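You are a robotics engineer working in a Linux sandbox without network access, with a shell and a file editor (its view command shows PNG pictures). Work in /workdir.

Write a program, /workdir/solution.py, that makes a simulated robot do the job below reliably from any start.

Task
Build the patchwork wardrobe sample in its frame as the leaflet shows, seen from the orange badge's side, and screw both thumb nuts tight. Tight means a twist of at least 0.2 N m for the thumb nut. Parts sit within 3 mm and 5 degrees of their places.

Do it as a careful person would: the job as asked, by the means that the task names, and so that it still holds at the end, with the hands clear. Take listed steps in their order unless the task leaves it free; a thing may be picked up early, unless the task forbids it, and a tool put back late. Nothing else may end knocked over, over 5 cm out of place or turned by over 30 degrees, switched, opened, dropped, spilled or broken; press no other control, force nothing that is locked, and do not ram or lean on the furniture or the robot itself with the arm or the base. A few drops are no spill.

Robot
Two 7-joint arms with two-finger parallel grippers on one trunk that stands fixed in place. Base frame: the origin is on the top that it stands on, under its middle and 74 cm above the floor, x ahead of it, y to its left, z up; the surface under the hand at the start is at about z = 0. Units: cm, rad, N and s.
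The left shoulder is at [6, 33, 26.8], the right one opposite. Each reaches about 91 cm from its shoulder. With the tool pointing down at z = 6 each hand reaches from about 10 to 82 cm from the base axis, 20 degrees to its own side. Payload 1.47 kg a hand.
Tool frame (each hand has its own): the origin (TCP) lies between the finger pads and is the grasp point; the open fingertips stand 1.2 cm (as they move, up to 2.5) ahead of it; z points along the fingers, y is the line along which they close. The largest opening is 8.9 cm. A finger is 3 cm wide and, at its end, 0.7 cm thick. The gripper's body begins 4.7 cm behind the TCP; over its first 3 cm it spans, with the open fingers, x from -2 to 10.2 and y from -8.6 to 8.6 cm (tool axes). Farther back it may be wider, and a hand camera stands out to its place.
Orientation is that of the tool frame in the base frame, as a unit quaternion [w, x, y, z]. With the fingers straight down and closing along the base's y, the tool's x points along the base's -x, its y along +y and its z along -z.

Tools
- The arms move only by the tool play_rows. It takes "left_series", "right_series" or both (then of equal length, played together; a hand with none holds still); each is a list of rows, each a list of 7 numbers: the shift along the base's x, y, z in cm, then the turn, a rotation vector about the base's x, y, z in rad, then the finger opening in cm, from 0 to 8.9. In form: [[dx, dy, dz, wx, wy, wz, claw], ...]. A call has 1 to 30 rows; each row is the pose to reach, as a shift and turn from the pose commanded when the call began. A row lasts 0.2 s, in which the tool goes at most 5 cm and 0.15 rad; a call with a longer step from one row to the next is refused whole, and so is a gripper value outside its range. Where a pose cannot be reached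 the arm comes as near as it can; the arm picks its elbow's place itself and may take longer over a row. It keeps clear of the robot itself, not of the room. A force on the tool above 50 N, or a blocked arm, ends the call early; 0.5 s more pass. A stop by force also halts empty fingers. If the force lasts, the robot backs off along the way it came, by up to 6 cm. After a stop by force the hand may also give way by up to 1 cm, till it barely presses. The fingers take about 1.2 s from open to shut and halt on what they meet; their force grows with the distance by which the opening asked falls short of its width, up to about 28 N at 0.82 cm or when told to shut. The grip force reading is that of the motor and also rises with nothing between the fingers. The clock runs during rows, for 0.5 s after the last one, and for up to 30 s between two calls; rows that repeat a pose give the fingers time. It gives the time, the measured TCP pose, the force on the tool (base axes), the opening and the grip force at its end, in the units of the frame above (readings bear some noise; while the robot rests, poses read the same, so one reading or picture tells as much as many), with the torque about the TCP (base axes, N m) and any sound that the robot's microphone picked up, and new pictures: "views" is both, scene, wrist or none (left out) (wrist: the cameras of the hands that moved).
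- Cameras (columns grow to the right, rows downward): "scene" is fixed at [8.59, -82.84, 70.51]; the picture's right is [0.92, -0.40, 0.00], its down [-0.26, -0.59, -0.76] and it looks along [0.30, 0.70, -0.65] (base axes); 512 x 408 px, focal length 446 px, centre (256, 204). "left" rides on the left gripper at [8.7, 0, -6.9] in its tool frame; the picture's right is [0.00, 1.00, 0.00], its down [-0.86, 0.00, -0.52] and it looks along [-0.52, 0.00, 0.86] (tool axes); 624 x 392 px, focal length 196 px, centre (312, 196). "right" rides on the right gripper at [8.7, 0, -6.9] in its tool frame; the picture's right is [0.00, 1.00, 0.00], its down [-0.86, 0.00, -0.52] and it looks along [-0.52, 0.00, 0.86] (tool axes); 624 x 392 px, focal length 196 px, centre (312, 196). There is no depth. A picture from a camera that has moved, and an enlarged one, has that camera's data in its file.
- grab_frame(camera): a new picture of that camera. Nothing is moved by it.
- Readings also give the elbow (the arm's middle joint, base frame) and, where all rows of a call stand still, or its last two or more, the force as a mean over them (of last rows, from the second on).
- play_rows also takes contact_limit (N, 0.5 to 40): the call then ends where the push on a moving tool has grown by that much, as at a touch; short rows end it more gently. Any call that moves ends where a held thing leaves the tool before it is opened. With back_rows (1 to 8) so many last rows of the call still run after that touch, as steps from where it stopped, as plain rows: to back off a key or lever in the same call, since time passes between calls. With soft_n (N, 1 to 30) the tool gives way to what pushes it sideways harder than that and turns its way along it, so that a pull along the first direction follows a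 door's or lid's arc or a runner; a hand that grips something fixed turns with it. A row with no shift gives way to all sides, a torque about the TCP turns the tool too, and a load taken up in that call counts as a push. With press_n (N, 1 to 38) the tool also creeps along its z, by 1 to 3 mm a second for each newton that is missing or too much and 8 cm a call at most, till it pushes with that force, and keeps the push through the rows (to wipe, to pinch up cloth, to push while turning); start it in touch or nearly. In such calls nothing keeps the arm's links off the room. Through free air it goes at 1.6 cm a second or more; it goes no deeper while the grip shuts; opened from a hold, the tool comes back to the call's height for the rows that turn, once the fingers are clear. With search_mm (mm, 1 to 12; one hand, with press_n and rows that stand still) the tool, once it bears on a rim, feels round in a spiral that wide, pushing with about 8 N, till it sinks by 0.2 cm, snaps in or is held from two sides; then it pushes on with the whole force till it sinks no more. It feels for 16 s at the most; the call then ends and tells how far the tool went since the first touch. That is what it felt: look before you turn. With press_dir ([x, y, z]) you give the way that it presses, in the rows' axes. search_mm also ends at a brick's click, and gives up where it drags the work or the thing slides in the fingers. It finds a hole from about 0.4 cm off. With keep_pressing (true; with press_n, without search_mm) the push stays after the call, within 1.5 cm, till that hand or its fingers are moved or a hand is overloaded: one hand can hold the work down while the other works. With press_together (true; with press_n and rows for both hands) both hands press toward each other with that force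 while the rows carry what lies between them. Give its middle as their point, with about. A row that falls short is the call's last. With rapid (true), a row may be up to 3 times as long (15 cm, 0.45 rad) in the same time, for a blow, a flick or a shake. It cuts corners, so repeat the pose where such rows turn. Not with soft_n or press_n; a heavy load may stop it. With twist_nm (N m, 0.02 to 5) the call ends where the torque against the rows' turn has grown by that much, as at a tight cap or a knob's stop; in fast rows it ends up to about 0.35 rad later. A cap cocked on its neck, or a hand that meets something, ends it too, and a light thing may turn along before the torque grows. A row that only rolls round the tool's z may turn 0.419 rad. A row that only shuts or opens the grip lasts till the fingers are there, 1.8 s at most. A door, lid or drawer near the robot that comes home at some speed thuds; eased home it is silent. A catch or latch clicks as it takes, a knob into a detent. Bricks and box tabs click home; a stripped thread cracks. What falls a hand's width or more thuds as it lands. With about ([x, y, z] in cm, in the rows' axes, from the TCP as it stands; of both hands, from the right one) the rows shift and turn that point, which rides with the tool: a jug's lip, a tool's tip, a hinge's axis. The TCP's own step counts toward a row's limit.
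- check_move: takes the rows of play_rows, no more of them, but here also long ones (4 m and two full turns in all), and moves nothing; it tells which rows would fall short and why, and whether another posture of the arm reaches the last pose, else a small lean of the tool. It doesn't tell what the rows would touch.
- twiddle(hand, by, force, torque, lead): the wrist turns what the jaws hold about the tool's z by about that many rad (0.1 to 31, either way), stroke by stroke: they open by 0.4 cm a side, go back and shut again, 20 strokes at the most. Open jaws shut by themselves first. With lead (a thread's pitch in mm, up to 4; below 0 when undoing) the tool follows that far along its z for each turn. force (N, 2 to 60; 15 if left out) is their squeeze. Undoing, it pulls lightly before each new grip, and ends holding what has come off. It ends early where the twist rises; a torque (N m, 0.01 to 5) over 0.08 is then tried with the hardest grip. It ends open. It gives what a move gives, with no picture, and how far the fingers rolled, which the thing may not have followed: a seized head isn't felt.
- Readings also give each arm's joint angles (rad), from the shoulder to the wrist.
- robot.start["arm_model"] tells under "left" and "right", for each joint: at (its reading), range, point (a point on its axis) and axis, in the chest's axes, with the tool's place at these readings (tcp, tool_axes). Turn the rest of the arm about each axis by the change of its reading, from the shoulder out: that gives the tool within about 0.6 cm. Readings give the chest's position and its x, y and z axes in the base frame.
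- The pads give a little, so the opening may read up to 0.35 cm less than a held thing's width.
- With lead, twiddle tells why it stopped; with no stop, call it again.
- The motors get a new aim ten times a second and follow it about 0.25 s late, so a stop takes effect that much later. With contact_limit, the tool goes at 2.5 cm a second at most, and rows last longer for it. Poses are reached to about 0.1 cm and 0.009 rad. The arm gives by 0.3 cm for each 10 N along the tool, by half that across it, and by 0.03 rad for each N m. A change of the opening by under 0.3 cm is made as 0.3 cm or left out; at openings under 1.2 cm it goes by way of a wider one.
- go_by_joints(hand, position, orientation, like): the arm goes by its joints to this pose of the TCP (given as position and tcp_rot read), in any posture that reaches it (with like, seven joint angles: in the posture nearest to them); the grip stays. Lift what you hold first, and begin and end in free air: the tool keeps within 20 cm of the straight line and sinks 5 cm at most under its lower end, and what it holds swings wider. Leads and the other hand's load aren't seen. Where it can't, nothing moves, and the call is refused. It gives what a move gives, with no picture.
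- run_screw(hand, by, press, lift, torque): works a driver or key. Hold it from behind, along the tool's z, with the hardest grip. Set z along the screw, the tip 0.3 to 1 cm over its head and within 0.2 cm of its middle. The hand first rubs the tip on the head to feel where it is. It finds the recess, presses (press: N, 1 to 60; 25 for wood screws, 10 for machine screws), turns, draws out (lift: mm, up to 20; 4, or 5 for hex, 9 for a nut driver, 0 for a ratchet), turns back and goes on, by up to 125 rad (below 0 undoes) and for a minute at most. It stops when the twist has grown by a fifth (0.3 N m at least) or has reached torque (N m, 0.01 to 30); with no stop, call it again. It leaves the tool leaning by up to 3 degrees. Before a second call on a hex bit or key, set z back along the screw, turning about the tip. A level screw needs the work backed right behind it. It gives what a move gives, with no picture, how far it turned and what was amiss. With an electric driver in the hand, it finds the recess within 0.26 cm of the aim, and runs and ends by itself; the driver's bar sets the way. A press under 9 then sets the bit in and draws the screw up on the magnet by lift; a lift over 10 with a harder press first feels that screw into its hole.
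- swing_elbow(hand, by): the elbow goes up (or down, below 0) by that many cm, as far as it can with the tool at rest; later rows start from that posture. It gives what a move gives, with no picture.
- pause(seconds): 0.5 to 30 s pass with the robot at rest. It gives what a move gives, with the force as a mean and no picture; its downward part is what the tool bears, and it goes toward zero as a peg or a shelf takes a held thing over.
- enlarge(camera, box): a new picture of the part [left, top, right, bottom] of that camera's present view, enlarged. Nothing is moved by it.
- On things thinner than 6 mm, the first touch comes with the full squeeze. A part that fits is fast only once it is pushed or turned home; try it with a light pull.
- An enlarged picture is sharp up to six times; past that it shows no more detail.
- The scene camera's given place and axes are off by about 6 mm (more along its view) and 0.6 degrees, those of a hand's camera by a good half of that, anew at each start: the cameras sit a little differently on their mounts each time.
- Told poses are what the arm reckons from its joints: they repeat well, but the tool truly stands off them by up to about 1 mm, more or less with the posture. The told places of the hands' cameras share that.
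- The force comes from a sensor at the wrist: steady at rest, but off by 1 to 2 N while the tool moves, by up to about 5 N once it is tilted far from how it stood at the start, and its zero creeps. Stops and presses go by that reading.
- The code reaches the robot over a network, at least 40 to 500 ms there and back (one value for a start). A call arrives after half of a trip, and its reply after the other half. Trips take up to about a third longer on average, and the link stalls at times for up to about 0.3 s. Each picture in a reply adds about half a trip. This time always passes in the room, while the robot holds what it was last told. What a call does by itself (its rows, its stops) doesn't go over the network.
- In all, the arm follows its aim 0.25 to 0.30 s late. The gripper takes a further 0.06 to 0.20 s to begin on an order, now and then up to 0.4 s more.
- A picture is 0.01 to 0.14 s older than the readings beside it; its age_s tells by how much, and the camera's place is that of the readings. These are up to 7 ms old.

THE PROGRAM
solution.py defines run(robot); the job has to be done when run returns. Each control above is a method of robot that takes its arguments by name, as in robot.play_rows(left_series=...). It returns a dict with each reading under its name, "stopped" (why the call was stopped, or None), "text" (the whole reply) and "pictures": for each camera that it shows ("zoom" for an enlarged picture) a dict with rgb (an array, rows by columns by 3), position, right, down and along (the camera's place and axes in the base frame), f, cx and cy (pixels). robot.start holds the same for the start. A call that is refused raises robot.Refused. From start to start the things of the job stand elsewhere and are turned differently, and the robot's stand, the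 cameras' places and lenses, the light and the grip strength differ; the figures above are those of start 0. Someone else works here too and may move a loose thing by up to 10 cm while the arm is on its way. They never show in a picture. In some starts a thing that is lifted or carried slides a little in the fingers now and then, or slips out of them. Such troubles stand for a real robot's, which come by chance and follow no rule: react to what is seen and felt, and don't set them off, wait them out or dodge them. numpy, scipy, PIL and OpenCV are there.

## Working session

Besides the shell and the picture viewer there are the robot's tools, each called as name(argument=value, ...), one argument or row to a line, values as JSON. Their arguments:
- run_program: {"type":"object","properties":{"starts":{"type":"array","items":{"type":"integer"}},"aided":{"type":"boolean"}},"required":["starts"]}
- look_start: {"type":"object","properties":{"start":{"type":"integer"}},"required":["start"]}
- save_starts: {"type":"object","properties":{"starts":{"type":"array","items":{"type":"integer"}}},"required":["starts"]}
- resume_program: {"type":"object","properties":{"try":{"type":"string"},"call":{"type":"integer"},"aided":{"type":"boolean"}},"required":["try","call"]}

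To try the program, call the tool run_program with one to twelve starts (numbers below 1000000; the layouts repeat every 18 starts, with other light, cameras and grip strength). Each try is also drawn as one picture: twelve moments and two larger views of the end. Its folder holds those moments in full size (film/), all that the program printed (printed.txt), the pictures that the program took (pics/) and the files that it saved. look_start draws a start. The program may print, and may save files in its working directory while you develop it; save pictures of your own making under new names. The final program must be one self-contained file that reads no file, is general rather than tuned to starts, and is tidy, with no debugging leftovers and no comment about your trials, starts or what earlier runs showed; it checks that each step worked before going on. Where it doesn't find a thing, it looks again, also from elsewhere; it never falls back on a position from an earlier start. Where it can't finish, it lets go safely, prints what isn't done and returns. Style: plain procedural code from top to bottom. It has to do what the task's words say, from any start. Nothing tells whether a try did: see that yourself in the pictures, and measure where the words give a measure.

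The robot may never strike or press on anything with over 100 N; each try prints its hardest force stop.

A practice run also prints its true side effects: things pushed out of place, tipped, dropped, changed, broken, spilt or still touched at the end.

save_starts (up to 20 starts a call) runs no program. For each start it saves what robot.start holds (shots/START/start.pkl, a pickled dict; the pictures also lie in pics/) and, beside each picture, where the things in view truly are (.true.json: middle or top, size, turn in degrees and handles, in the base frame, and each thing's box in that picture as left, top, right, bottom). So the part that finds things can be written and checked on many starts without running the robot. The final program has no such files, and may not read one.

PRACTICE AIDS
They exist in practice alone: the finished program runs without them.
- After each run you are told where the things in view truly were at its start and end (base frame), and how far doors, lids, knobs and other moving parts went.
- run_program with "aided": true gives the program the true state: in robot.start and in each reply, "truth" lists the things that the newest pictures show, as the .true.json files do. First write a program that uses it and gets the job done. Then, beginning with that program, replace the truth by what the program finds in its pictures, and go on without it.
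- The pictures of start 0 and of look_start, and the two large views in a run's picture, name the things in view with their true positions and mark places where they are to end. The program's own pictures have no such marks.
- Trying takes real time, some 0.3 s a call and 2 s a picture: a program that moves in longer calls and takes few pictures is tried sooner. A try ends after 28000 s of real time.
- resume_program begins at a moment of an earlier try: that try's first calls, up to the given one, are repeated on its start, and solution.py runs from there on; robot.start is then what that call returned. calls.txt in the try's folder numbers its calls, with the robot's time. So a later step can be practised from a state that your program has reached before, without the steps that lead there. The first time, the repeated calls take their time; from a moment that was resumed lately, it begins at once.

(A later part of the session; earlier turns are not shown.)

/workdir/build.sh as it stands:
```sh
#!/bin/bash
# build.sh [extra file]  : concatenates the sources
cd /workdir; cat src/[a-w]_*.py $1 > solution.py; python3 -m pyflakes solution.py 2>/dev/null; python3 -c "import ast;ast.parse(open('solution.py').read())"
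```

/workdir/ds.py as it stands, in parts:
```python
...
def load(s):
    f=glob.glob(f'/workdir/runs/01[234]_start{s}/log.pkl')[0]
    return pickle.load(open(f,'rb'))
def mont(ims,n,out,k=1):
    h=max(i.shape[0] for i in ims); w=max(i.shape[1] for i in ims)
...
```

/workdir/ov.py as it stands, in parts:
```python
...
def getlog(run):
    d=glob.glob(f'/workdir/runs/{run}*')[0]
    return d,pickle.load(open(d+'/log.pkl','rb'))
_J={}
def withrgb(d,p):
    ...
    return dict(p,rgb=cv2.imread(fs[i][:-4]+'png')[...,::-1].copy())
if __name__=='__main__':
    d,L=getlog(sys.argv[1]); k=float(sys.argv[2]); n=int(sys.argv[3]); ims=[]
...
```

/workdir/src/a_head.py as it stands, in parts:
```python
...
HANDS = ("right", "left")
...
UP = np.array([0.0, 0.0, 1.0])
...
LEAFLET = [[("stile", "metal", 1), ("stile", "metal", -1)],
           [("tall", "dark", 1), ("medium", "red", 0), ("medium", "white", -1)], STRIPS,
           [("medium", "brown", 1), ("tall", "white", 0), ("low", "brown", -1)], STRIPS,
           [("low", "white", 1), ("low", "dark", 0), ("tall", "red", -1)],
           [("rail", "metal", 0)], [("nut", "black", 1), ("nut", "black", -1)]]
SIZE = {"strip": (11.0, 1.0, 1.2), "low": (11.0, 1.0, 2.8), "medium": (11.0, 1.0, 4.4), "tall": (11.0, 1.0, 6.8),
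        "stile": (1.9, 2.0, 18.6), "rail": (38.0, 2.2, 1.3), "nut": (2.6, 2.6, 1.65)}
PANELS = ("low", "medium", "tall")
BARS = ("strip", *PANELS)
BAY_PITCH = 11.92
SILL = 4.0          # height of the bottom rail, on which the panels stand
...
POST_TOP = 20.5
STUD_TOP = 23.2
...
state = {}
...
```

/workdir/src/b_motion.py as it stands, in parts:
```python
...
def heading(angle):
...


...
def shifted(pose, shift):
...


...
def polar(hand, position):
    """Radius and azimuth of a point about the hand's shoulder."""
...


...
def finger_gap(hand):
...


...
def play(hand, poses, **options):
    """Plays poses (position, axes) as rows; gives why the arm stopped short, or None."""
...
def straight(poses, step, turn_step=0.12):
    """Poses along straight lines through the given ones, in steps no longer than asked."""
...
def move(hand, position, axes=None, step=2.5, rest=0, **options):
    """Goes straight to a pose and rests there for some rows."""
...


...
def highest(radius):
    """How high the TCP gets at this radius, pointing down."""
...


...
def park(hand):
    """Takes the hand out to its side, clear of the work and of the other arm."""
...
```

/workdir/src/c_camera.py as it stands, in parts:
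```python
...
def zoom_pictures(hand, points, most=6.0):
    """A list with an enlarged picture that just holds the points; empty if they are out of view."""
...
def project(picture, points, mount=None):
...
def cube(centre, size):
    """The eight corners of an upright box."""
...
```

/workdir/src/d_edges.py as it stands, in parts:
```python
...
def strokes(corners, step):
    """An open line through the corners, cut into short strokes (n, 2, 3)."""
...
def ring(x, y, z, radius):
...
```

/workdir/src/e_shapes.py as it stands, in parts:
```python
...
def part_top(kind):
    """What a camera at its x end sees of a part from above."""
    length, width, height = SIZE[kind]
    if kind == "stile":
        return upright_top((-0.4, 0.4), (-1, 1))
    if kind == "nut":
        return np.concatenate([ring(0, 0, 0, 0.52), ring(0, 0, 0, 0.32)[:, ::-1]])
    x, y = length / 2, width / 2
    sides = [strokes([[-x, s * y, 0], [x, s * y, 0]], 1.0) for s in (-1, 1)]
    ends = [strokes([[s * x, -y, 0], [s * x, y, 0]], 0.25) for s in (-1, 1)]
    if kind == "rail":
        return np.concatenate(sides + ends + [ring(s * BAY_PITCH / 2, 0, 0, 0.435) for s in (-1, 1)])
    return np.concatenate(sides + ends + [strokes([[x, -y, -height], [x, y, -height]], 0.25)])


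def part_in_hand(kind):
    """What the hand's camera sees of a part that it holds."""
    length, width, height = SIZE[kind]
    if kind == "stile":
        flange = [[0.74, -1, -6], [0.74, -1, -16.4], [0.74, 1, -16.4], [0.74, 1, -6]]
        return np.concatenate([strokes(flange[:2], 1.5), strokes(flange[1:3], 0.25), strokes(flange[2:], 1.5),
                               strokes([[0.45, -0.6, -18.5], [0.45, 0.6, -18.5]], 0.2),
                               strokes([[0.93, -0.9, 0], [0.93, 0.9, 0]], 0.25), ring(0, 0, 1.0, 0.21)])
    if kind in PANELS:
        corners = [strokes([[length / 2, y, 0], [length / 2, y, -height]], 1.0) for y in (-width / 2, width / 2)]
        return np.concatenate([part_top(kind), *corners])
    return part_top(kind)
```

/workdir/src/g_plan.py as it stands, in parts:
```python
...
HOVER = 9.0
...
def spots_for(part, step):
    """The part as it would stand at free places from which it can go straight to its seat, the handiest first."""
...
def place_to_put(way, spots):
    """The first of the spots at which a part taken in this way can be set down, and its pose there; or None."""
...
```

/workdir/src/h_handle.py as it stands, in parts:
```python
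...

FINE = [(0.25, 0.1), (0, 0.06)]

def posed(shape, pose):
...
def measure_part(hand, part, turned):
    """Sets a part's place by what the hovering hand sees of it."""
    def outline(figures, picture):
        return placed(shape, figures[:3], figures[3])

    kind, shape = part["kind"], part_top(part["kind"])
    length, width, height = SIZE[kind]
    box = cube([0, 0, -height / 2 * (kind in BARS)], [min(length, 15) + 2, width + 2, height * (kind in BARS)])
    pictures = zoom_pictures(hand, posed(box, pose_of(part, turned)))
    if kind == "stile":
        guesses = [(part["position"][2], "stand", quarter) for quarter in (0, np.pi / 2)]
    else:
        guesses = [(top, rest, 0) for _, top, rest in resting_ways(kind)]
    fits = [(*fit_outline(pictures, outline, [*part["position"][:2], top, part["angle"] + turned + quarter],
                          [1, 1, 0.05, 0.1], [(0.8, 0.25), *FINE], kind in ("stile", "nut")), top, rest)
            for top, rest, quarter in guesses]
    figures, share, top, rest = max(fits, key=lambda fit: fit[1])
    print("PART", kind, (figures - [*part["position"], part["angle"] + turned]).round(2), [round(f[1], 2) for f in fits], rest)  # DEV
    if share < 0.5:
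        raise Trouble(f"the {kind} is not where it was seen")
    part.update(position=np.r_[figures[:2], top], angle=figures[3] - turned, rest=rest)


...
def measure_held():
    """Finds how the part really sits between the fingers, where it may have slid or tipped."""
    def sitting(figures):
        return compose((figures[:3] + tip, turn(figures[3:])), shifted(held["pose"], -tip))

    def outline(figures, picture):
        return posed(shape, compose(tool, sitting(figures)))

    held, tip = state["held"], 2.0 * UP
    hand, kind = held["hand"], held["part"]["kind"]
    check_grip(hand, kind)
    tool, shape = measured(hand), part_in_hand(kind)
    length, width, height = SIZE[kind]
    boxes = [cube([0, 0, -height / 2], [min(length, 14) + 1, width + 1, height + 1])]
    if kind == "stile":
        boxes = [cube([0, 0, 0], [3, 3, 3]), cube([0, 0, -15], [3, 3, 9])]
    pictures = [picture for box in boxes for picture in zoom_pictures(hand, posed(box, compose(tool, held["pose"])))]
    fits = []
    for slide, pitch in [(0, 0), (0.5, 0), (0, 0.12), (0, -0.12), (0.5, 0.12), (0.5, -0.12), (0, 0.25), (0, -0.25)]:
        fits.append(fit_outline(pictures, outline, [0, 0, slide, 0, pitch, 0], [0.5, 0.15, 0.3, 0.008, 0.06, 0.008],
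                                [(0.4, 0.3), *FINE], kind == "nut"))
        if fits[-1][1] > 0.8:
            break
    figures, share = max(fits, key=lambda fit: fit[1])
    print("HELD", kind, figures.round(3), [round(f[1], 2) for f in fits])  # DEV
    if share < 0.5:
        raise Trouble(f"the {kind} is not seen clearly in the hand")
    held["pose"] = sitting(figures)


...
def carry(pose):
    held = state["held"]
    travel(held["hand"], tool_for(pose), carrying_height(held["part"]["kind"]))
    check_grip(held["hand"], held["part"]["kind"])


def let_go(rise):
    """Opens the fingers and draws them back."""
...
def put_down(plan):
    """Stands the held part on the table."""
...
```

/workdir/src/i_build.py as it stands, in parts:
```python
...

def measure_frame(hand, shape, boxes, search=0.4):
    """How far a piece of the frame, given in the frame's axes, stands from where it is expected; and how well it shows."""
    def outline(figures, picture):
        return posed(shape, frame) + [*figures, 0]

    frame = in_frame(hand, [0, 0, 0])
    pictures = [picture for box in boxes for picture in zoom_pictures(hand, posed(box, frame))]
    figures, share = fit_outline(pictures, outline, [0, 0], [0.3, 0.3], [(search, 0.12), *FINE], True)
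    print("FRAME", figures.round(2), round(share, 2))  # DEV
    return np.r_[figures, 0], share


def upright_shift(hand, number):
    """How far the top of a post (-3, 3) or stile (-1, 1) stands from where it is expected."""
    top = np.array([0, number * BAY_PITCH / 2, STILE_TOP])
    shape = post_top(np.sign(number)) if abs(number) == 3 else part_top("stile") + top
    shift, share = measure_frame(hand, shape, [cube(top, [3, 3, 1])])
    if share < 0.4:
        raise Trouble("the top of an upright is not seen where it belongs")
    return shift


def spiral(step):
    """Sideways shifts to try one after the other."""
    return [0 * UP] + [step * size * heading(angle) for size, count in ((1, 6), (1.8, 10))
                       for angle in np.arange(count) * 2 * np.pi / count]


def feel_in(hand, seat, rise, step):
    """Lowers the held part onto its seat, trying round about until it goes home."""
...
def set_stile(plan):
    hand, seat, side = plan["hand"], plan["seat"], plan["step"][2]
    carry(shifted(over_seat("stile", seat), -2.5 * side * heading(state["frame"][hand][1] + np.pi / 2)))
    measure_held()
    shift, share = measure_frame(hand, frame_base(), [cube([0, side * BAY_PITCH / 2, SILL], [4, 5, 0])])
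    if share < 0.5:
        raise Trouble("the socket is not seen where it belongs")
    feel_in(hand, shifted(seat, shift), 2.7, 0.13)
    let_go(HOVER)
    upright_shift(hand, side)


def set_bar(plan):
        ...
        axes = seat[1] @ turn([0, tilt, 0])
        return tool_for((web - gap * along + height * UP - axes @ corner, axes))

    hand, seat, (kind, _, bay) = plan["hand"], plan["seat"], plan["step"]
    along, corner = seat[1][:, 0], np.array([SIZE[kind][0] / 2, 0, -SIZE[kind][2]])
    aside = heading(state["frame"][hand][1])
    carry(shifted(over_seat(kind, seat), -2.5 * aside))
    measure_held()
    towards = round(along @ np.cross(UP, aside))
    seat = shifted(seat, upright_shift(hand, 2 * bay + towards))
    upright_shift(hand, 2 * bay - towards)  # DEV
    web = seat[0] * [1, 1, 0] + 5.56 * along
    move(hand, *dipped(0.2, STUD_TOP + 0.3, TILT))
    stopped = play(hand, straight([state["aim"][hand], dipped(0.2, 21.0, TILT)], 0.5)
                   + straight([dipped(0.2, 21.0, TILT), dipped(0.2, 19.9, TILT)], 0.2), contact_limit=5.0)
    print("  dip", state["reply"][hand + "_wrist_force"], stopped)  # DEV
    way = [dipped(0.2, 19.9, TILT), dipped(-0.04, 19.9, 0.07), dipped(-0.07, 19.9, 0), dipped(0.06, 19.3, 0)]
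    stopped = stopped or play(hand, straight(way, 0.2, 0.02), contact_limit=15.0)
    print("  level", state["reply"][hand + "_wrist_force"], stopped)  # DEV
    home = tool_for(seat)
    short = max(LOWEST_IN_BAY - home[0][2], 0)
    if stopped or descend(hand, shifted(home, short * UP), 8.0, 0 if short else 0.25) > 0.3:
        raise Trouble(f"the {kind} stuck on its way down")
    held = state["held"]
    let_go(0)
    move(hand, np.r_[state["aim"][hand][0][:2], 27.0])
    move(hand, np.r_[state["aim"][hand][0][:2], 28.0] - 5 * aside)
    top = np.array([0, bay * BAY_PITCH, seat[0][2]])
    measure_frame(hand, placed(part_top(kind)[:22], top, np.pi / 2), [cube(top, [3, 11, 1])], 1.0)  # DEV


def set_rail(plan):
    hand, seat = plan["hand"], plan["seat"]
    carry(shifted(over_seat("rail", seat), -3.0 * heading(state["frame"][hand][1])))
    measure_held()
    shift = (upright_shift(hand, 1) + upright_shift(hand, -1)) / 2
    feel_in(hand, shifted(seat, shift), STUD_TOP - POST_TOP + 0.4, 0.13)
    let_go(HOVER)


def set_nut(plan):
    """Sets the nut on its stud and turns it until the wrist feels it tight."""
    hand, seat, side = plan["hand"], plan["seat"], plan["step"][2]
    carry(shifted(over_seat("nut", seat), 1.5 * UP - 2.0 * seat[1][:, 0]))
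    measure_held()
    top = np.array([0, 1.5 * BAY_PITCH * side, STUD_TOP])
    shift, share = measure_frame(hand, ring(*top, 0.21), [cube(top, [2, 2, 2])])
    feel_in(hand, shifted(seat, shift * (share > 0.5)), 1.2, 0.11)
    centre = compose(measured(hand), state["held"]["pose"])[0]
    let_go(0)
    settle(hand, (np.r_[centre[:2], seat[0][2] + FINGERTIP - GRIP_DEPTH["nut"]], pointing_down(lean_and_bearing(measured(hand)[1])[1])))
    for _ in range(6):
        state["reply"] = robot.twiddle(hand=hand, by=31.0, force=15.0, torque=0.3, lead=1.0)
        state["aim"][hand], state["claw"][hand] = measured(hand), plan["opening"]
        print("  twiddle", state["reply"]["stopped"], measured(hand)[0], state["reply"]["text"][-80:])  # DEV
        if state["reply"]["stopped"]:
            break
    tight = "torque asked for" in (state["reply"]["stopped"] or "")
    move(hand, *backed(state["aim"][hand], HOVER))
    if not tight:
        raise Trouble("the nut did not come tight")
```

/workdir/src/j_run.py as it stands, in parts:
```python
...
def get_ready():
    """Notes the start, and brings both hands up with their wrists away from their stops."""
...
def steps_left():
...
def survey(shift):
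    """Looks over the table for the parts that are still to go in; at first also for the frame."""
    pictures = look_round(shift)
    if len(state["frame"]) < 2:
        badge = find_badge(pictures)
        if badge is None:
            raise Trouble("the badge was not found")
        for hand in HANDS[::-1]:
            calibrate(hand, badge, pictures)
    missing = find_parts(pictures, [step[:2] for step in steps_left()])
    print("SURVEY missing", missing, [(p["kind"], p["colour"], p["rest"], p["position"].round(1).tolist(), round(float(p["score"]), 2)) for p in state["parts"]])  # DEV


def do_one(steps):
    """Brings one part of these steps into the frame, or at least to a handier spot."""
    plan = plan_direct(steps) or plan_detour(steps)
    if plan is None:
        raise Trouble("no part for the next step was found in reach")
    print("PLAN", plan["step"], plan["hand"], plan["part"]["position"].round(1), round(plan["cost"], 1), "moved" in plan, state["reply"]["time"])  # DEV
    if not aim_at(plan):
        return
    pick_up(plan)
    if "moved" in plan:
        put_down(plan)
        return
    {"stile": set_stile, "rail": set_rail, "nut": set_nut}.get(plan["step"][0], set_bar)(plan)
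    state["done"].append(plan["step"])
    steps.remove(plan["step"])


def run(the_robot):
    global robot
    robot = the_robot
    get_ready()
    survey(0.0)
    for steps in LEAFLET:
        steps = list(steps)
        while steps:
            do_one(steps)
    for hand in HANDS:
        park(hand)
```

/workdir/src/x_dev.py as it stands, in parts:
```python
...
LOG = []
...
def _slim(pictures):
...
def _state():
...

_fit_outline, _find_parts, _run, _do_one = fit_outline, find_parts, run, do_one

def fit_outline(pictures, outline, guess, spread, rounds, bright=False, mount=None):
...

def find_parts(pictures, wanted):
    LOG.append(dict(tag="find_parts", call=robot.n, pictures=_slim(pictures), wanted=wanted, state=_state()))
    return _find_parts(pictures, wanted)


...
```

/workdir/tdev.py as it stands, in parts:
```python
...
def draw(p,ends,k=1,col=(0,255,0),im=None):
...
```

View /tmp/a.png

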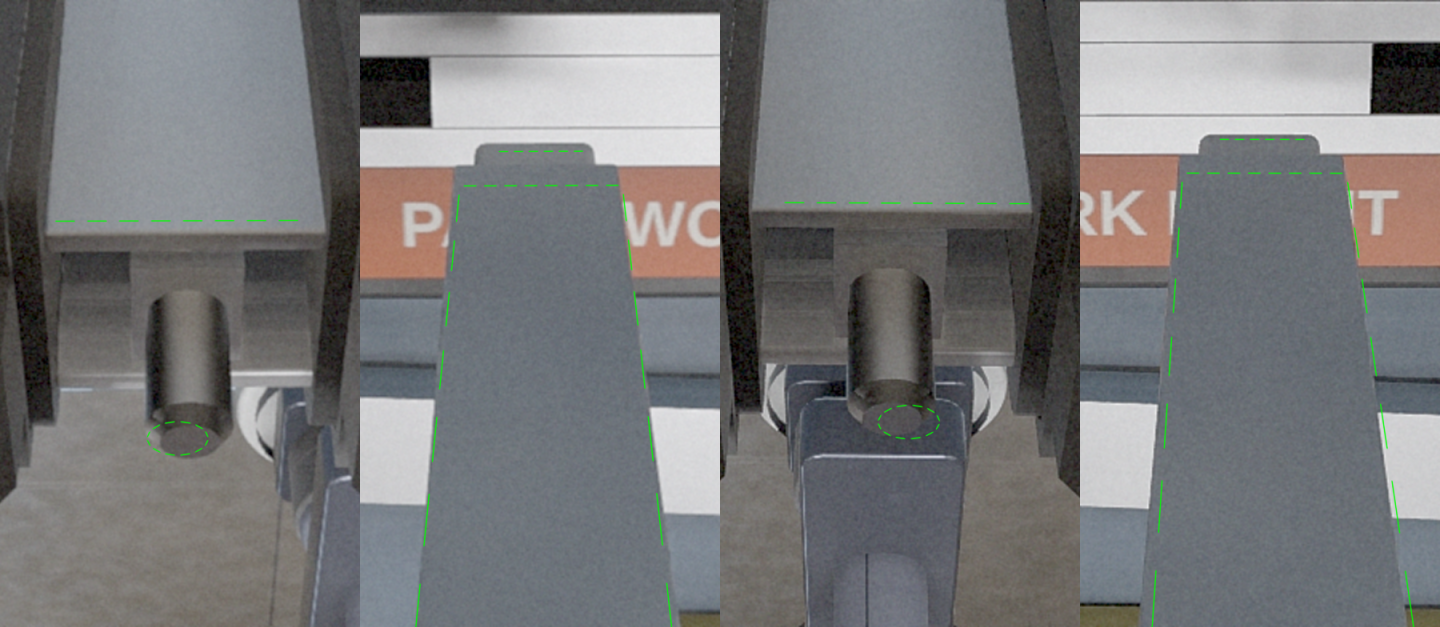

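```bash
cd /workdir; python3 - <<'E'
s=open('src/e_shapes.py').read()
a=s.index('        flange = [[0.74'); b=s.index("    if kind in PANELS:")
s=s[:a]+'''        flange = [[0.95, -1, 0], [0.95, -1, -16.4], [0.95, 1, -16.4], [0.95, 1, 0]]
        across = [(0.95, 0.9, 0), (0.95, 0.9, -16.4), (0.5, 0.6, -18.5)]
        return np.concatenate([strokes(flange[:2], 0.8), strokes(flange[2:], 0.8),
                               *(strokes([[x, -y, z], [x, y, z]], 0.25) for x, y, z in across)])
'''+s[b:]
open('src/e_shapes.py','w').write(s)
s=open('src/i_build.py').read()
s=s.replace('''    upright_shift(hand, 2 * bay - towards)  # DEV
''','')
a=s.index("    held = state[\"held\"]\n    let_go(0)"); b=s.index("def set_rail")
s=s[:a]+'''    let_go(0)
    check_seated(hand, kind, seat)


def check_seated(hand, kind, seat):
    """Looks at a part's top edges from the side, to see that they lie as low as they should."""
    def outline(figures, picture):
        return posed(edges, shifted(seat, figures[0] * UP))

    half, width = min(SIZE[kind][0] / 2 - 1.5, 9), SIZE[kind][1]
    edges = np.concatenate([strokes([[-0.3 * half, y, 0], [half, y, 0]], 0.5) for y in (-width / 2, width / 2)])
    above = np.r_[state["aim"][hand][0][:2], 28.0]
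    play(hand, straight([state["aim"][hand], (above, state["aim"][hand][1])], 2.5))
    move(hand, above - 6 * heading(state["frame"][hand][1]))
    pictures = zoom_pictures(hand, posed(cube([0.35 * half, 0, 0], [1.3 * half + 1, width + 2, 1]), seat))
    (rise,), share = fit_outline(pictures, outline, [0], [0.3], [(0.15, 0.1), (0, 0.1)])
    print("SEATED", round(rise, 2), round(share, 2))  # DEV


'''+s[b:]
s=s.replace('''    shift = (upright_shift(hand, 1) + upright_shift(hand, -1)) / 2
    feel_in(hand, shifted(seat, shift), STUD_TOP - POST_TOP + 0.4, 0.13)
    let_go(HOVER)
''','''    seat = shifted(seat, upright_shift(hand, camera_side(hand, seat)))
    feel_in(hand, seat, STUD_TOP - POST_TOP + 0.4, 0.13)
    let_go(0)
    check_seated(hand, "rail", seat)
''')
s=s.replace('''    towards = round(along @ np.cross(UP, aside))
    seat = shifted(seat, upright_shift(hand, 2 * bay + towards))
''','''    seat = shifted(seat, upright_shift(hand, 2 * bay + camera_side(hand, seat)))
''')
s=s.replace('''def spiral(step):''','''def camera_side(hand, seat):
    """1 if the camera stands out to the frame's left when a part is in this seat, -1 if to its right."""
    return round(seat[1][:, 0] @ heading(state["frame"][hand][1] + np.pi / 2))


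def spiral(step):''')
open('src/i_build.py','w').write(s)
s=open('src/h_handle.py').read()
s=s.replace("[round(f[1], 2) for f in fits]","np.round([f[1] for f in fits], 2)")
open('src/h_handle.py','w').write(s)
s=open('src/j_run.py').read()
s=s.replace('''[(p["kind"], p["colour"], p["rest"], p["position"].round(1).tolist(), round(float(p["score"]), 2)) for p in state["parts"]])''','''[(p["kind"], round(float(p["score"]), 2)) for p in state["parts"][-3:]])''')
open('src/j_run.py','w').write(s)
E
./build.sh src/x_dev.py
```

```text
(no output)
```

run_program(
  starts=[26],
)

```text
start 26: the program ran to its end; ended at 508 s after 254 calls; force stops 0; side effects: none; picture: runs/017_start26/film.png
truly, at the start (base frame, cm): grooved stile middle [43.2, 50.2, 10.6], turned -82.0 degrees; grooved stile middle [48.8, -28.8, 10.6], turned -100.0 degrees; tall panel middle [50.8, 39.7, 4.0], turned -86.0 degrees; trim strip middle [18.9, -0.4, 0.6], turned 8.0 degrees; medium panel middle [31.3, -28.4, 2.8], turned -78.0 degrees; trim strip middle [12.6, 19.7, 0.6], turned 114.0 degrees; low panel middle [10.6, -16.9, 1.4], turned 117.0 degrees; medium panel middle [46.0, 39.4, 2.8], turned -86.0 degrees; trim strip middle [20.5, -10.2, 0.6], turned 50.0 degrees; tall panel middle [40.7, -26.3, 4.0], turned -78.0 degrees; trim strip middle [58.9, 3.0, 0.6], turned -109.0 degrees; low panel middle [36.4, 38.8, 2.0], turned -86.0 degrees; medium panel middle [41.2, 39.1, 2.8], turned -86.0 degrees; trim strip middle [27.9, 1.0, 0.6], turned -90.0 degrees; low panel middle [20.8, 47.8, 1.4], turned 38.0 degrees; trim strip middle [20.9, 13.8, 0.6], turned -63.0 degrees
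truly, at the end (base frame, cm): grooved stile middle [40.5, 10.0, 11.6], turned -90.0 degrees; grooved stile middle [40.5, -1.9, 11.6], turned -90.0 degrees; tall panel middle [40.5, 16.0, 7.4], turned -90.0 degrees; trim strip middle [40.5, -7.8, 9.0], turned 90.0 degrees; medium panel middle [31.3, -28.4, 2.8], turned -78.0 degrees; trim strip middle [12.6, 19.7, 0.6], turned 114.0 degrees; low panel middle [10.6, -16.9, 1.4], turned 117.0 degrees; medium panel middle [40.5, 4.1, 6.2], turned -90.0 degrees; trim strip middle [40.6, 4.1, 9.0], turned 90.0 degrees; tall panel middle [40.7, -26.3, 4.0], turned -78.0 degrees; trim strip middle [58.9, 3.0, 0.6], turned -109.0 degrees; low panel middle [36.4, 38.8, 2.0], turned -86.0 degrees; medium panel middle [40.5, -7.9, 6.2], turned 90.0 degrees; trim strip middle [27.9, 1.0, 0.6], turned -90.0 degrees; low panel middle [20.8, 47.8, 1.4], turned 38.0 degrees; trim strip middle [20.9, 13.8, 0.6], turned -63.0 degrees
 ] 1.0
  dip [0.2, 0.1, -0.2] None
  level [0.1, 0.1, -0.3] None
  down -0.07 [ 0.05 -0.04] [0.4, -0.3, 2.0] None
SEATED 0.0 0.95
call 162 PLAN ('medium', 'red', 0) left [46.  39.3  5. ] 1.2 False 296.0
PART medium [ 0.05  0.   -0.05 -0.  ] [0.88 1.  ] rack
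  down -0.03 [0.01 0.  ] [0.0, 0.0, 0.1] None
HELD medium [-0.053 -0.073  0.094 -0.008 -0.005  0.003] [0.89]
FRAME [0.02 0.01] 1.0
  dip [-0.2, 0.2, -0.1] None
  level [-0.3, 0.3, -0.1] None
  down 0.0 [-0. -0.] [0.0, 0.0, -0.2] None
SEATED -0.15 0.95
call 183 PLAN ('medium', 'white', -1) left [41.2 39.1  5. ] 1.3 False 340.0
PART medium [ 0.01 -0.05 -0.06 -0.  ] [0.88 1.  ] rack
  down 0.05 [0.04 0.03] [0.0, -0.1, 0.4] None
HELD medium [-0.123  0.073  0.14  -0.005 -0.008  0.002] [0.8  0.82]
FRAME [ 0.06 -0.12] 0.94
  dip [-0.1, -0.1, -0.1] None
  level [-0.1, -0.1, 0.0] None
  down -0.01 [ 0.01 -0.01] [0.0, 0.2, -0.1] None
SEATED -0.15 1.0
call 205 PLAN ('strip', 'brass', 0) left [ 20.5 -10.2   1.2] 1.0 False 387.6
PART strip [-0.03 -0.08 -0.09  0.01] [0.62] table
  down -0.02 [-0.03 -0.02] [-0.3, -0.1, 0.1] None
HELD strip [-0.179  0.057  0.232 -0.    -0.016 -0.006] [0.82]
FRAME [ 0.05 -0.04] 0.68
  dip [-0.2, -0.1, -0.3] None
  level [-0.2, -0.1, -0.2] None
  down -0.19 [ 0.   -0.04] [-0.3, -0.4, 1.2] None
SEATED -0.0 0.77
call 225 PLAN ('strip', 'brass', -1) right [18.8 -0.4  1.2] 1.1 False 440.9
PART strip [ 0.02  0.03 -0.1   0.  ] [0.65] table
  down 0.05 [ 0.03 -0.04] [-0.5, -0.3, -0.3] None
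HELD strip [-0.109 -0.05   0.84  -0.     0.089  0.   ] [0.76 0.74 0.59 0.57 0.79 0.74 0.56 0.62]
FRAME [ 0.03 -0.04] 1.0
  dip [-0.4, -0.3, -1.0] None
  level [-0.4, -0.5, -0.9] None
  down -0.3 [ 0.02 -0.04] [-0.8, -2.4, -0.5] None
SEATED 0.03 0.86
call 247 PLAN ('strip', 'brass', 1) left [58.8  2.8  1.2] 1.1 False 496.6
PART strip [ 0.26  0.02 -0.    0.01] [0.47] table
Traceback (most recent call last):
  File "solution.py", line 1333, in run
    _run(Counting(r))
    ~~~~^^^^^^^^^^^^^
  File "solution.py", line 1272, in run
    do_one(steps)
    ~~~~~~^^^^^^^
  File "solution.py", line 1328, in do_one
    return _do_one(steps)
  File "solution.py", line 1253, in do_one
    if not aim_at(plan):
           ~~~~~~^^^^^^
  File "solution.py", line 974, in aim_at
    measure_part(hand, part, plan["turned"])
    ~~~~~~~~~~~~^^^^^^^^^^^^^^^^^^^^^^^^^^^^
  File "solution.py", line 964, in measure_part
    raise Trouble(f"the {kind} is not where it was seen")
<run_path>.Trouble: the strip is not where it was seen
```

```bash
cd /workdir; cat runs/017*/printed.txt | cut -c1-150 | grep -v "^  dip.*None$\|^FRAME.* 1.0$" | tail -n +4 | sed 's/stopped in row.*//' | head -150
```

```text
call 94 PLAN ('stile', 'metal', 1) left [43.2 50.1 19.4] 0.7 False 154.4
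PART stile [-0.03  0.01  0.02  0.05] [0.97 0.29] stand
  down -0.0 [0.04 0.  ] [0.0, 0.2, 0.2] None
HELD stile [-0.053  0.045 -0.038  0.005  0.012 -0.001] [0.98]
FRAME [-0.01 -0.04] 0.6
  feel [0. 0. 0.] 0.06 [0.0, 0.3, 0.7]
FRAME [-0.07 -0.01] 0.97
call 115 PLAN ('stile', 'metal', -1) right [ 48.8 -28.7  19.4] 0.7 False 196.5
PART stile [-0.08 -0.11  0.01  1.55] [0.24 0.97] stand
call 119 PLAN ('stile', 'metal', -1) right [ 48.7 -28.8  19.4] 1.1 False 203.3
PART stile [-0.03  0.06  0.03 -0.  ] [0.97 0.29] stand
  down 0.01 [-0.    0.05] [-0.1, -0.4, -0.1] None
HELD stile [-0.031 -0.092  0.094 -0.005  0.019 -0.001] [0.82]
FRAME [-0.02 -0.01] 0.57
  feel [0. 0. 0.] 2.11 [-0.3, -0.6, 0.2]
  feel [0.13 0.   0.  ] -0.08 [-0.8, -1.1, 0.3]
FRAME [-0.03 -0.04] 0.97
call 139 PLAN ('tall', 'dark', 1) left [50.8 39.6  7.4] 1.0 False 249.4
PART tall [ 0.09  0.07 -0.09 -0.  ] [0.88 0.97] rack
  down 0.01 [-0.01  0.03] [0.1, 0.2, 0.4] None
HELD tall [ 0.053 -0.12   0.002  0.     0.001  0.002] [0.88]
  level [0.1, 0.1, -0.3] None
  down -0.07 [ 0.05 -0.04] [0.4, -0.3, 2.0] None
SEATED 0.0 0.95
call 162 PLAN ('medium', 'red', 0) left [46.  39.3  5. ] 1.2 False 296.0
PART medium [ 0.05  0.   -0.05 -0.  ] [0.88 1.  ] rack
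  down -0.03 [0.01 0.  ] [0.0, 0.0, 0.1] None
HELD medium [-0.053 -0.073  0.094 -0.008 -0.005  0.003] [0.89]
  level [-0.3, 0.3, -0.1] None
  down 0.0 [-0. -0.] [0.0, 0.0, -0.2] None
SEATED -0.15 0.95
call 183 PLAN ('medium', 'white', -1) left [41.2 39.1  5. ] 1.3 False 340.0
PART medium [ 0.01 -0.05 -0.06 -0.  ] [0.88 1.  ] rack
  down 0.05 [0.04 0.03] [0.0, -0.1, 0.4] None
HELD medium [-0.123  0.073  0.14  -0.005 -0.008  0.002] [0.8  0.82]
FRAME [ 0.06 -0.12] 0.94
  level [-0.1, -0.1, 0.0] None
  down -0.01 [ 0.01 -0.01] [0.0, 0.2, -0.1] None
SEATED -0.15 1.0
call 205 PLAN ('strip', 'brass', 0) left [ 20.5 -10.2   1.2] 1.0 False 387.6
PART strip [-0.03 -0.08 -0.09  0.01] [0.62] table
  down -0.02 [-0.03 -0.02] [-0.3, -0.1, 0.1] None
HELD strip [-0.179  0.057  0.232 -0.    -0.016 -0.006] [0.82]
FRAME [ 0.05 -0.04] 0.68
  level [-0.2, -0.1, -0.2] None
  down -0.19 [ 0.   -0.04] [-0.3, -0.4, 1.2] None
SEATED -0.0 0.77
call 225 PLAN ('strip', 'brass', -1) right [18.8 -0.4  1.2] 1.1 False 440.9
PART strip [ 0.02  0.03 -0.1   0.  ] [0.65] table
  down 0.05 [ 0.03 -0.04] [-0.5, -0.3, -0.3] None
HELD strip [-0.109 -0.05   0.84  -0.     0.089  0.   ] [0.76 0.74 0.59 0.57 0.79 0.74 0.56 0.62]
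  level [-0.4, -0.5, -0.9] None
  down -0.3 [ 0.02 -0.04] [-0.8, -2.4, -0.5] None
SEATED 0.03 0.86
call 247 PLAN ('strip', 'brass', 1) left [58.8  2.8  1.2] 1.1 False 496.6
PART strip [ 0.26  0.02 -0.    0.01] [0.47] table
Traceback (most recent call last):
  File "solution.py", line 1333, in run
    _run(Counting(r))
    ~~~~^^^^^^^^^^^^^
  File "solution.py", line 1272, in run
    do_one(steps)
    ~~~~~~^^^^^^^
  File "solution.py", line 1328, in do_one
    return _do_one(steps)
  File "solution.py", line 1253, in do_one
    if not aim_at(plan):
           ~~~~~~^^^^^^
  File "solution.py", line 974, in aim_at
    measure_part(hand, part, plan["turned"])
    ~~~~~~~~~~~~^^^^^^^^^^^^^^^^^^^^^^^^^^^^
  File "solution.py", line 964, in measure_part
    raise Trouble(f"the {kind} is not where it was seen")
<run_path>.Trouble: the strip is not where it was seen
```

```bash
cd /workdir; python3 ov.py 017 1 2 | tr ')' '\n' | tail -22 | tr '\n' ' '
```

```text
, (187, 'part', 1.0 , (194, 'held', 0.8 , (194, 'held', 0.82 , (195, 'frame', 0.94 , (205, 'ated', 1.0 , (209, 'part', 0.62 , (215, 'held', 0.82 , (216, 'frame', 0.68 , (225, 'ated', 0.77 , (231, 'part', 0.65 , (237, 'held', 0.76 , (237, 'held', 0.74 , (237, 'held', 0.59 , (237, 'held', 0.57 , (237, 'held', 0.79 , (237, 'held', 0.74 , (237, 'held', 0.56 , (237, 'held', 0.62 , (238, 'frame', 1.0 , (247, 'ated', 0.86 , (254, 'part', 0.47 ] 
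```

```bash
cd /workdir; python3 ov.py 017 0.75 3 209 215 216 231 237 254
```

```text
(no output)
```

View /tmp/a.png

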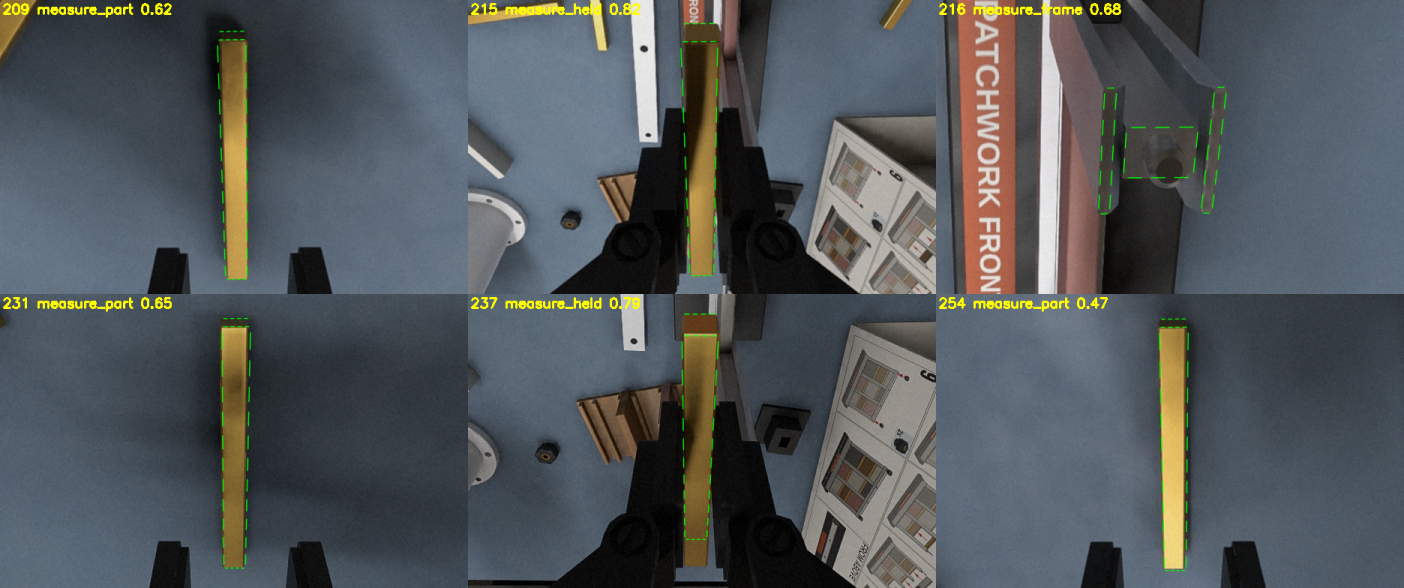

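```bash
cd /workdir; cat > t18.py <<'E'
from ov import *
d,L=getlog('017'); ims=[]
for c in (209,254,215,237,165+22,194):
    e=[e for e in L if e['call']==c and 'last' in e][0]
    p=withrgb(d,e['pictures'][0]); f=e['first'][0] if 'held' in e['tag'] else e['last'][0]
    p['rgb']=(255*(p['rgb']/255.)**.6).astype(np.uint8)
    im=draw(p,f,4); x=int(f[...,0].mean()*4); y=max(int(f[...,1].min()*4)-40,0); y2=min(int(f[...,1].max()*4)+60,1568)
    ims.append(np.vstack([im[y:y+330,x-130:x+130],im[y2-170:y2,x-130:x+130]]))
mont(ims,6,'/tmp/a.png',.9)
E
python3 t18.py
```

```text
(no output)
```

View /tmp/a.png

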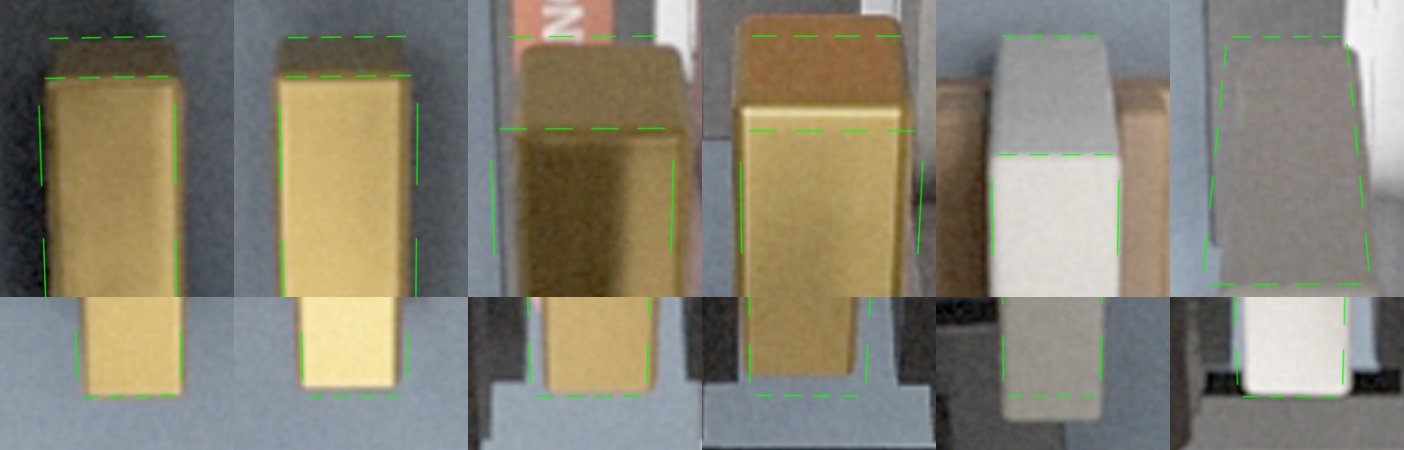

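```bash
cd /workdir; python3 - <<'E'
s=open('src/e_shapes.py').read()
a=s.index("    x, y = length / 2, width / 2\n"); b=s.index("def part_in_hand")
s=s[:a]+'''    x, y = length / 2 - BEVEL, width / 2 - BEVEL
    sides = [strokes([[-x, s * y, 0], [x, s * y, 0]], 1.0) for s in (-1, 1)]
    ends = [strokes([[s * x, -0.8 * y, 0], [s * x, 0.8 * y, 0]], 0.12) for s in (-1, 1)]
    if kind == "rail":
        return np.concatenate(sides + [ring(s * BAY_PITCH / 2, 0, 0, 0.435) for s in (-1, 1)])
    return np.concatenate([*sides, *ends, ends[1] + [BEVEL, 0, BEVEL - height]])


'''+s[b:]
s=s.replace('''        corners = [strokes([[length / 2, y, 0], [length / 2, y, -height]], 1.0) for y in (-width / 2, width / 2)]
''','''        x, y = length / 2 - BEVEL, width / 2 - BEVEL / 2
        corners = [strokes([[x, s * y, 0], [x, s * y, -height]], 1.0) for s in (-1, 1)]
''')
open('src/e_shapes.py','w').write(s)
s=open('src/a_head.py').read()
s=s.replace("BAY_PITCH = ","BEVEL = 0.04\nBAY_PITCH = ")
open('src/a_head.py','w').write(s)
s=open('src/h_handle.py').read()
s=s.replace("FINE = [(0.25, 0.1), (0, 0.06)]","FINE = [(0.25, 0.1), (0, 0.09)]")
s=s.replace('''[(0.8, 0.25), *FINE], kind in ("stile", "nut")), top, rest)''','''[(0.8, 0.25), *FINE], kind == "nut"), top, rest)''')
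s=s.replace("figures, share = max(fits, key=lambda fit: fit[1])\n    print(\"HELD\"","figures, share = max(fits, key=lambda fit: fit[1] - 0.1 * abs(fit[0][2]))\n    print(\"HELD\"")
s=s.replace("if fits[-1][1] > 0.8:","if fits[-1][1] > 0.85:")
open('src/h_handle.py','w').write(s)
s=open('src/i_build.py').read()
s=s.replace("def measure_frame(hand, shape, boxes, search=0.4):","def measure_frame(hand, shape, box):")
s=s.replace("[picture for box in boxes for picture in zoom_pictures(hand, posed(box, frame))]","zoom_pictures(hand, posed(box, frame))")
s=s.replace("[(search, 0.12), *FINE], True)","[(0.4, 0.1), (0.1, 0.07), (0, 0.07)])")
s=s.replace("[cube(top, [3, 3, 1])]","cube(top, [3, 3, 1])").replace("[cube([0, side * BAY_PITCH / 2, SILL], [4, 5, 0])]","cube([0, side * BAY_PITCH / 2, SILL], [4, 5, 0])").replace("[cube(top, [2, 2, 2])]","cube(top, [2, 2, 2])")
open('src/i_build.py','w').write(s)
s=open('src/j_run.py').read()
a=s.index("def run(")
s=s.replace("    steps.remove(plan[\"step\"])\n","")
s=s[:s.index("def run(")]+'''def next_steps():
    """What is left to do of the leaflet's first unfinished step."""
    done = len(state["done"])
    for steps in LEAFLET:
        if done < len(steps):
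            return [step for step in steps if step not in state["done"][len(state["done"]) - done:]]
        done -= len(steps)
    return []


def free_hand():
    """After a mishap: draws the hands up, and sets down what one of them still holds."""
    held = state["held"]
    for hand in HANDS:
        position, _ = state["aim"][hand]
        hang = SIZE[held["part"]["kind"]][2] if held and held["part"]["kind"] in BARS else 0
        move(hand, position + max(min(27.5 + hang, highest(polar(hand, position)[0])) - position[2], 0) * UP)
    if not held:
        return False
    if abs(finger_gap(held["hand"]) - SIZE[held["part"]["kind"]][1]) > 0.4:
        let_go(0)
        return False
    plan = place_to_put(held, spots_for(held["part"], held["step"]))
    put_down(plan)
    return True


def run(the_robot):
    global robot
    robot = the_robot
    get_ready()
    mishaps, known = 0, False
    while next_steps() and mishaps < 4:
        try:
            if not known:
                survey(0.12 * (mishaps % 3))
                known = True
            do_one(next_steps())
        except Trouble as trouble:
            print("Mishap:", trouble)
            mishaps += 1
            known = free_hand()
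    for hand in HANDS:
        park(hand)
    print("left", steps_left())
'''
open('src/j_run.py','w').write(s)
s=open('src/x_dev.py').read()
a=s.index("_fit_outline, _find_parts"); b=s.index("def find_parts")
s=s[:a]+'''_find_parts, _run, _do_one, _zoom = find_parts, run, do_one, zoom_pictures
SHOTS = []


def zoom_pictures(*a, **k):
    pictures = _zoom(*a, **k)
    SHOTS.append((_slim(pictures), _state()))
    return pictures


def _logged(f):
    def g(*a):
        entry = dict(tag=f.__name__, args=copy.deepcopy(a), call=robot.n, state=_state())
        SHOTS.clear()
        try:
            return f(*a)
        finally:
            entry["shots"] = list(SHOTS)
            LOG.append(entry)
    return g


measure_part, measure_held, measure_frame, check_seated = map(_logged, (measure_part, measure_held, measure_frame, check_seated))


'''+s[b:]
open('src/x_dev.py','w').write(s)
E
cat > refit.py <<'E'
# refit.py RUNS tag [call ...] : replays logged measurements with the present code; with calls, draws them to /tmp/a.png
from ov import *
import tdev,copy
def replay(d,e):
    shots=list(e['shots']); fits=[]
    def zp(*a,**k):
        ps,st=shots.pop(0); state['reply']=st['reply']; return [withrgb(d,p) for p in ps]
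    def fo(pictures,outline,*a,**k):
        r=fit_outline(pictures,outline,*a,**k); fits.append((r[1],[(p,project(p,outline(r[0],p))) for p in pictures])); return r
    state.update(copy.deepcopy(e['state'])); tdev.zoom_pictures=zp; tdev.fit_outline=fo
    tdev.play=tdev.move=lambda *a,**k:None
    try: getattr(tdev,e['tag'])(*copy.deepcopy(e['args']))
    except Trouble as t: print('TROUBLE',t)
    return max(fits,key=lambda f:f[0]) if fits else (0,[])
if __name__=='__main__':
    ims=[]; calls=[int(c) for c in sys.argv[3:]]
    for d in sorted(glob.glob(f'/workdir/runs/{sys.argv[1]}*')):
        for e in pickle.load(open(d+'/log.pkl','rb')):
            if 'shots' in e and sys.argv[2] in e['tag']+'.' and (not calls or e['call'] in calls):
                print(d[-8:],e['call'],end=' '); share,views=replay(d,e)
                for p,px in views if calls else []:
                    im=draw(p,px); cv2.putText(im,f"{e['call']} {share:.2f}",(3,18),0,.6,(255,255,0),2); ims.append(im)
    if ims: mont(ims,min(3,len(ims)),'/tmp/a.png',.75 if len(ims)>2 else 1)
E
./build.sh src/x_dev.py
```

```text
(no output)
```

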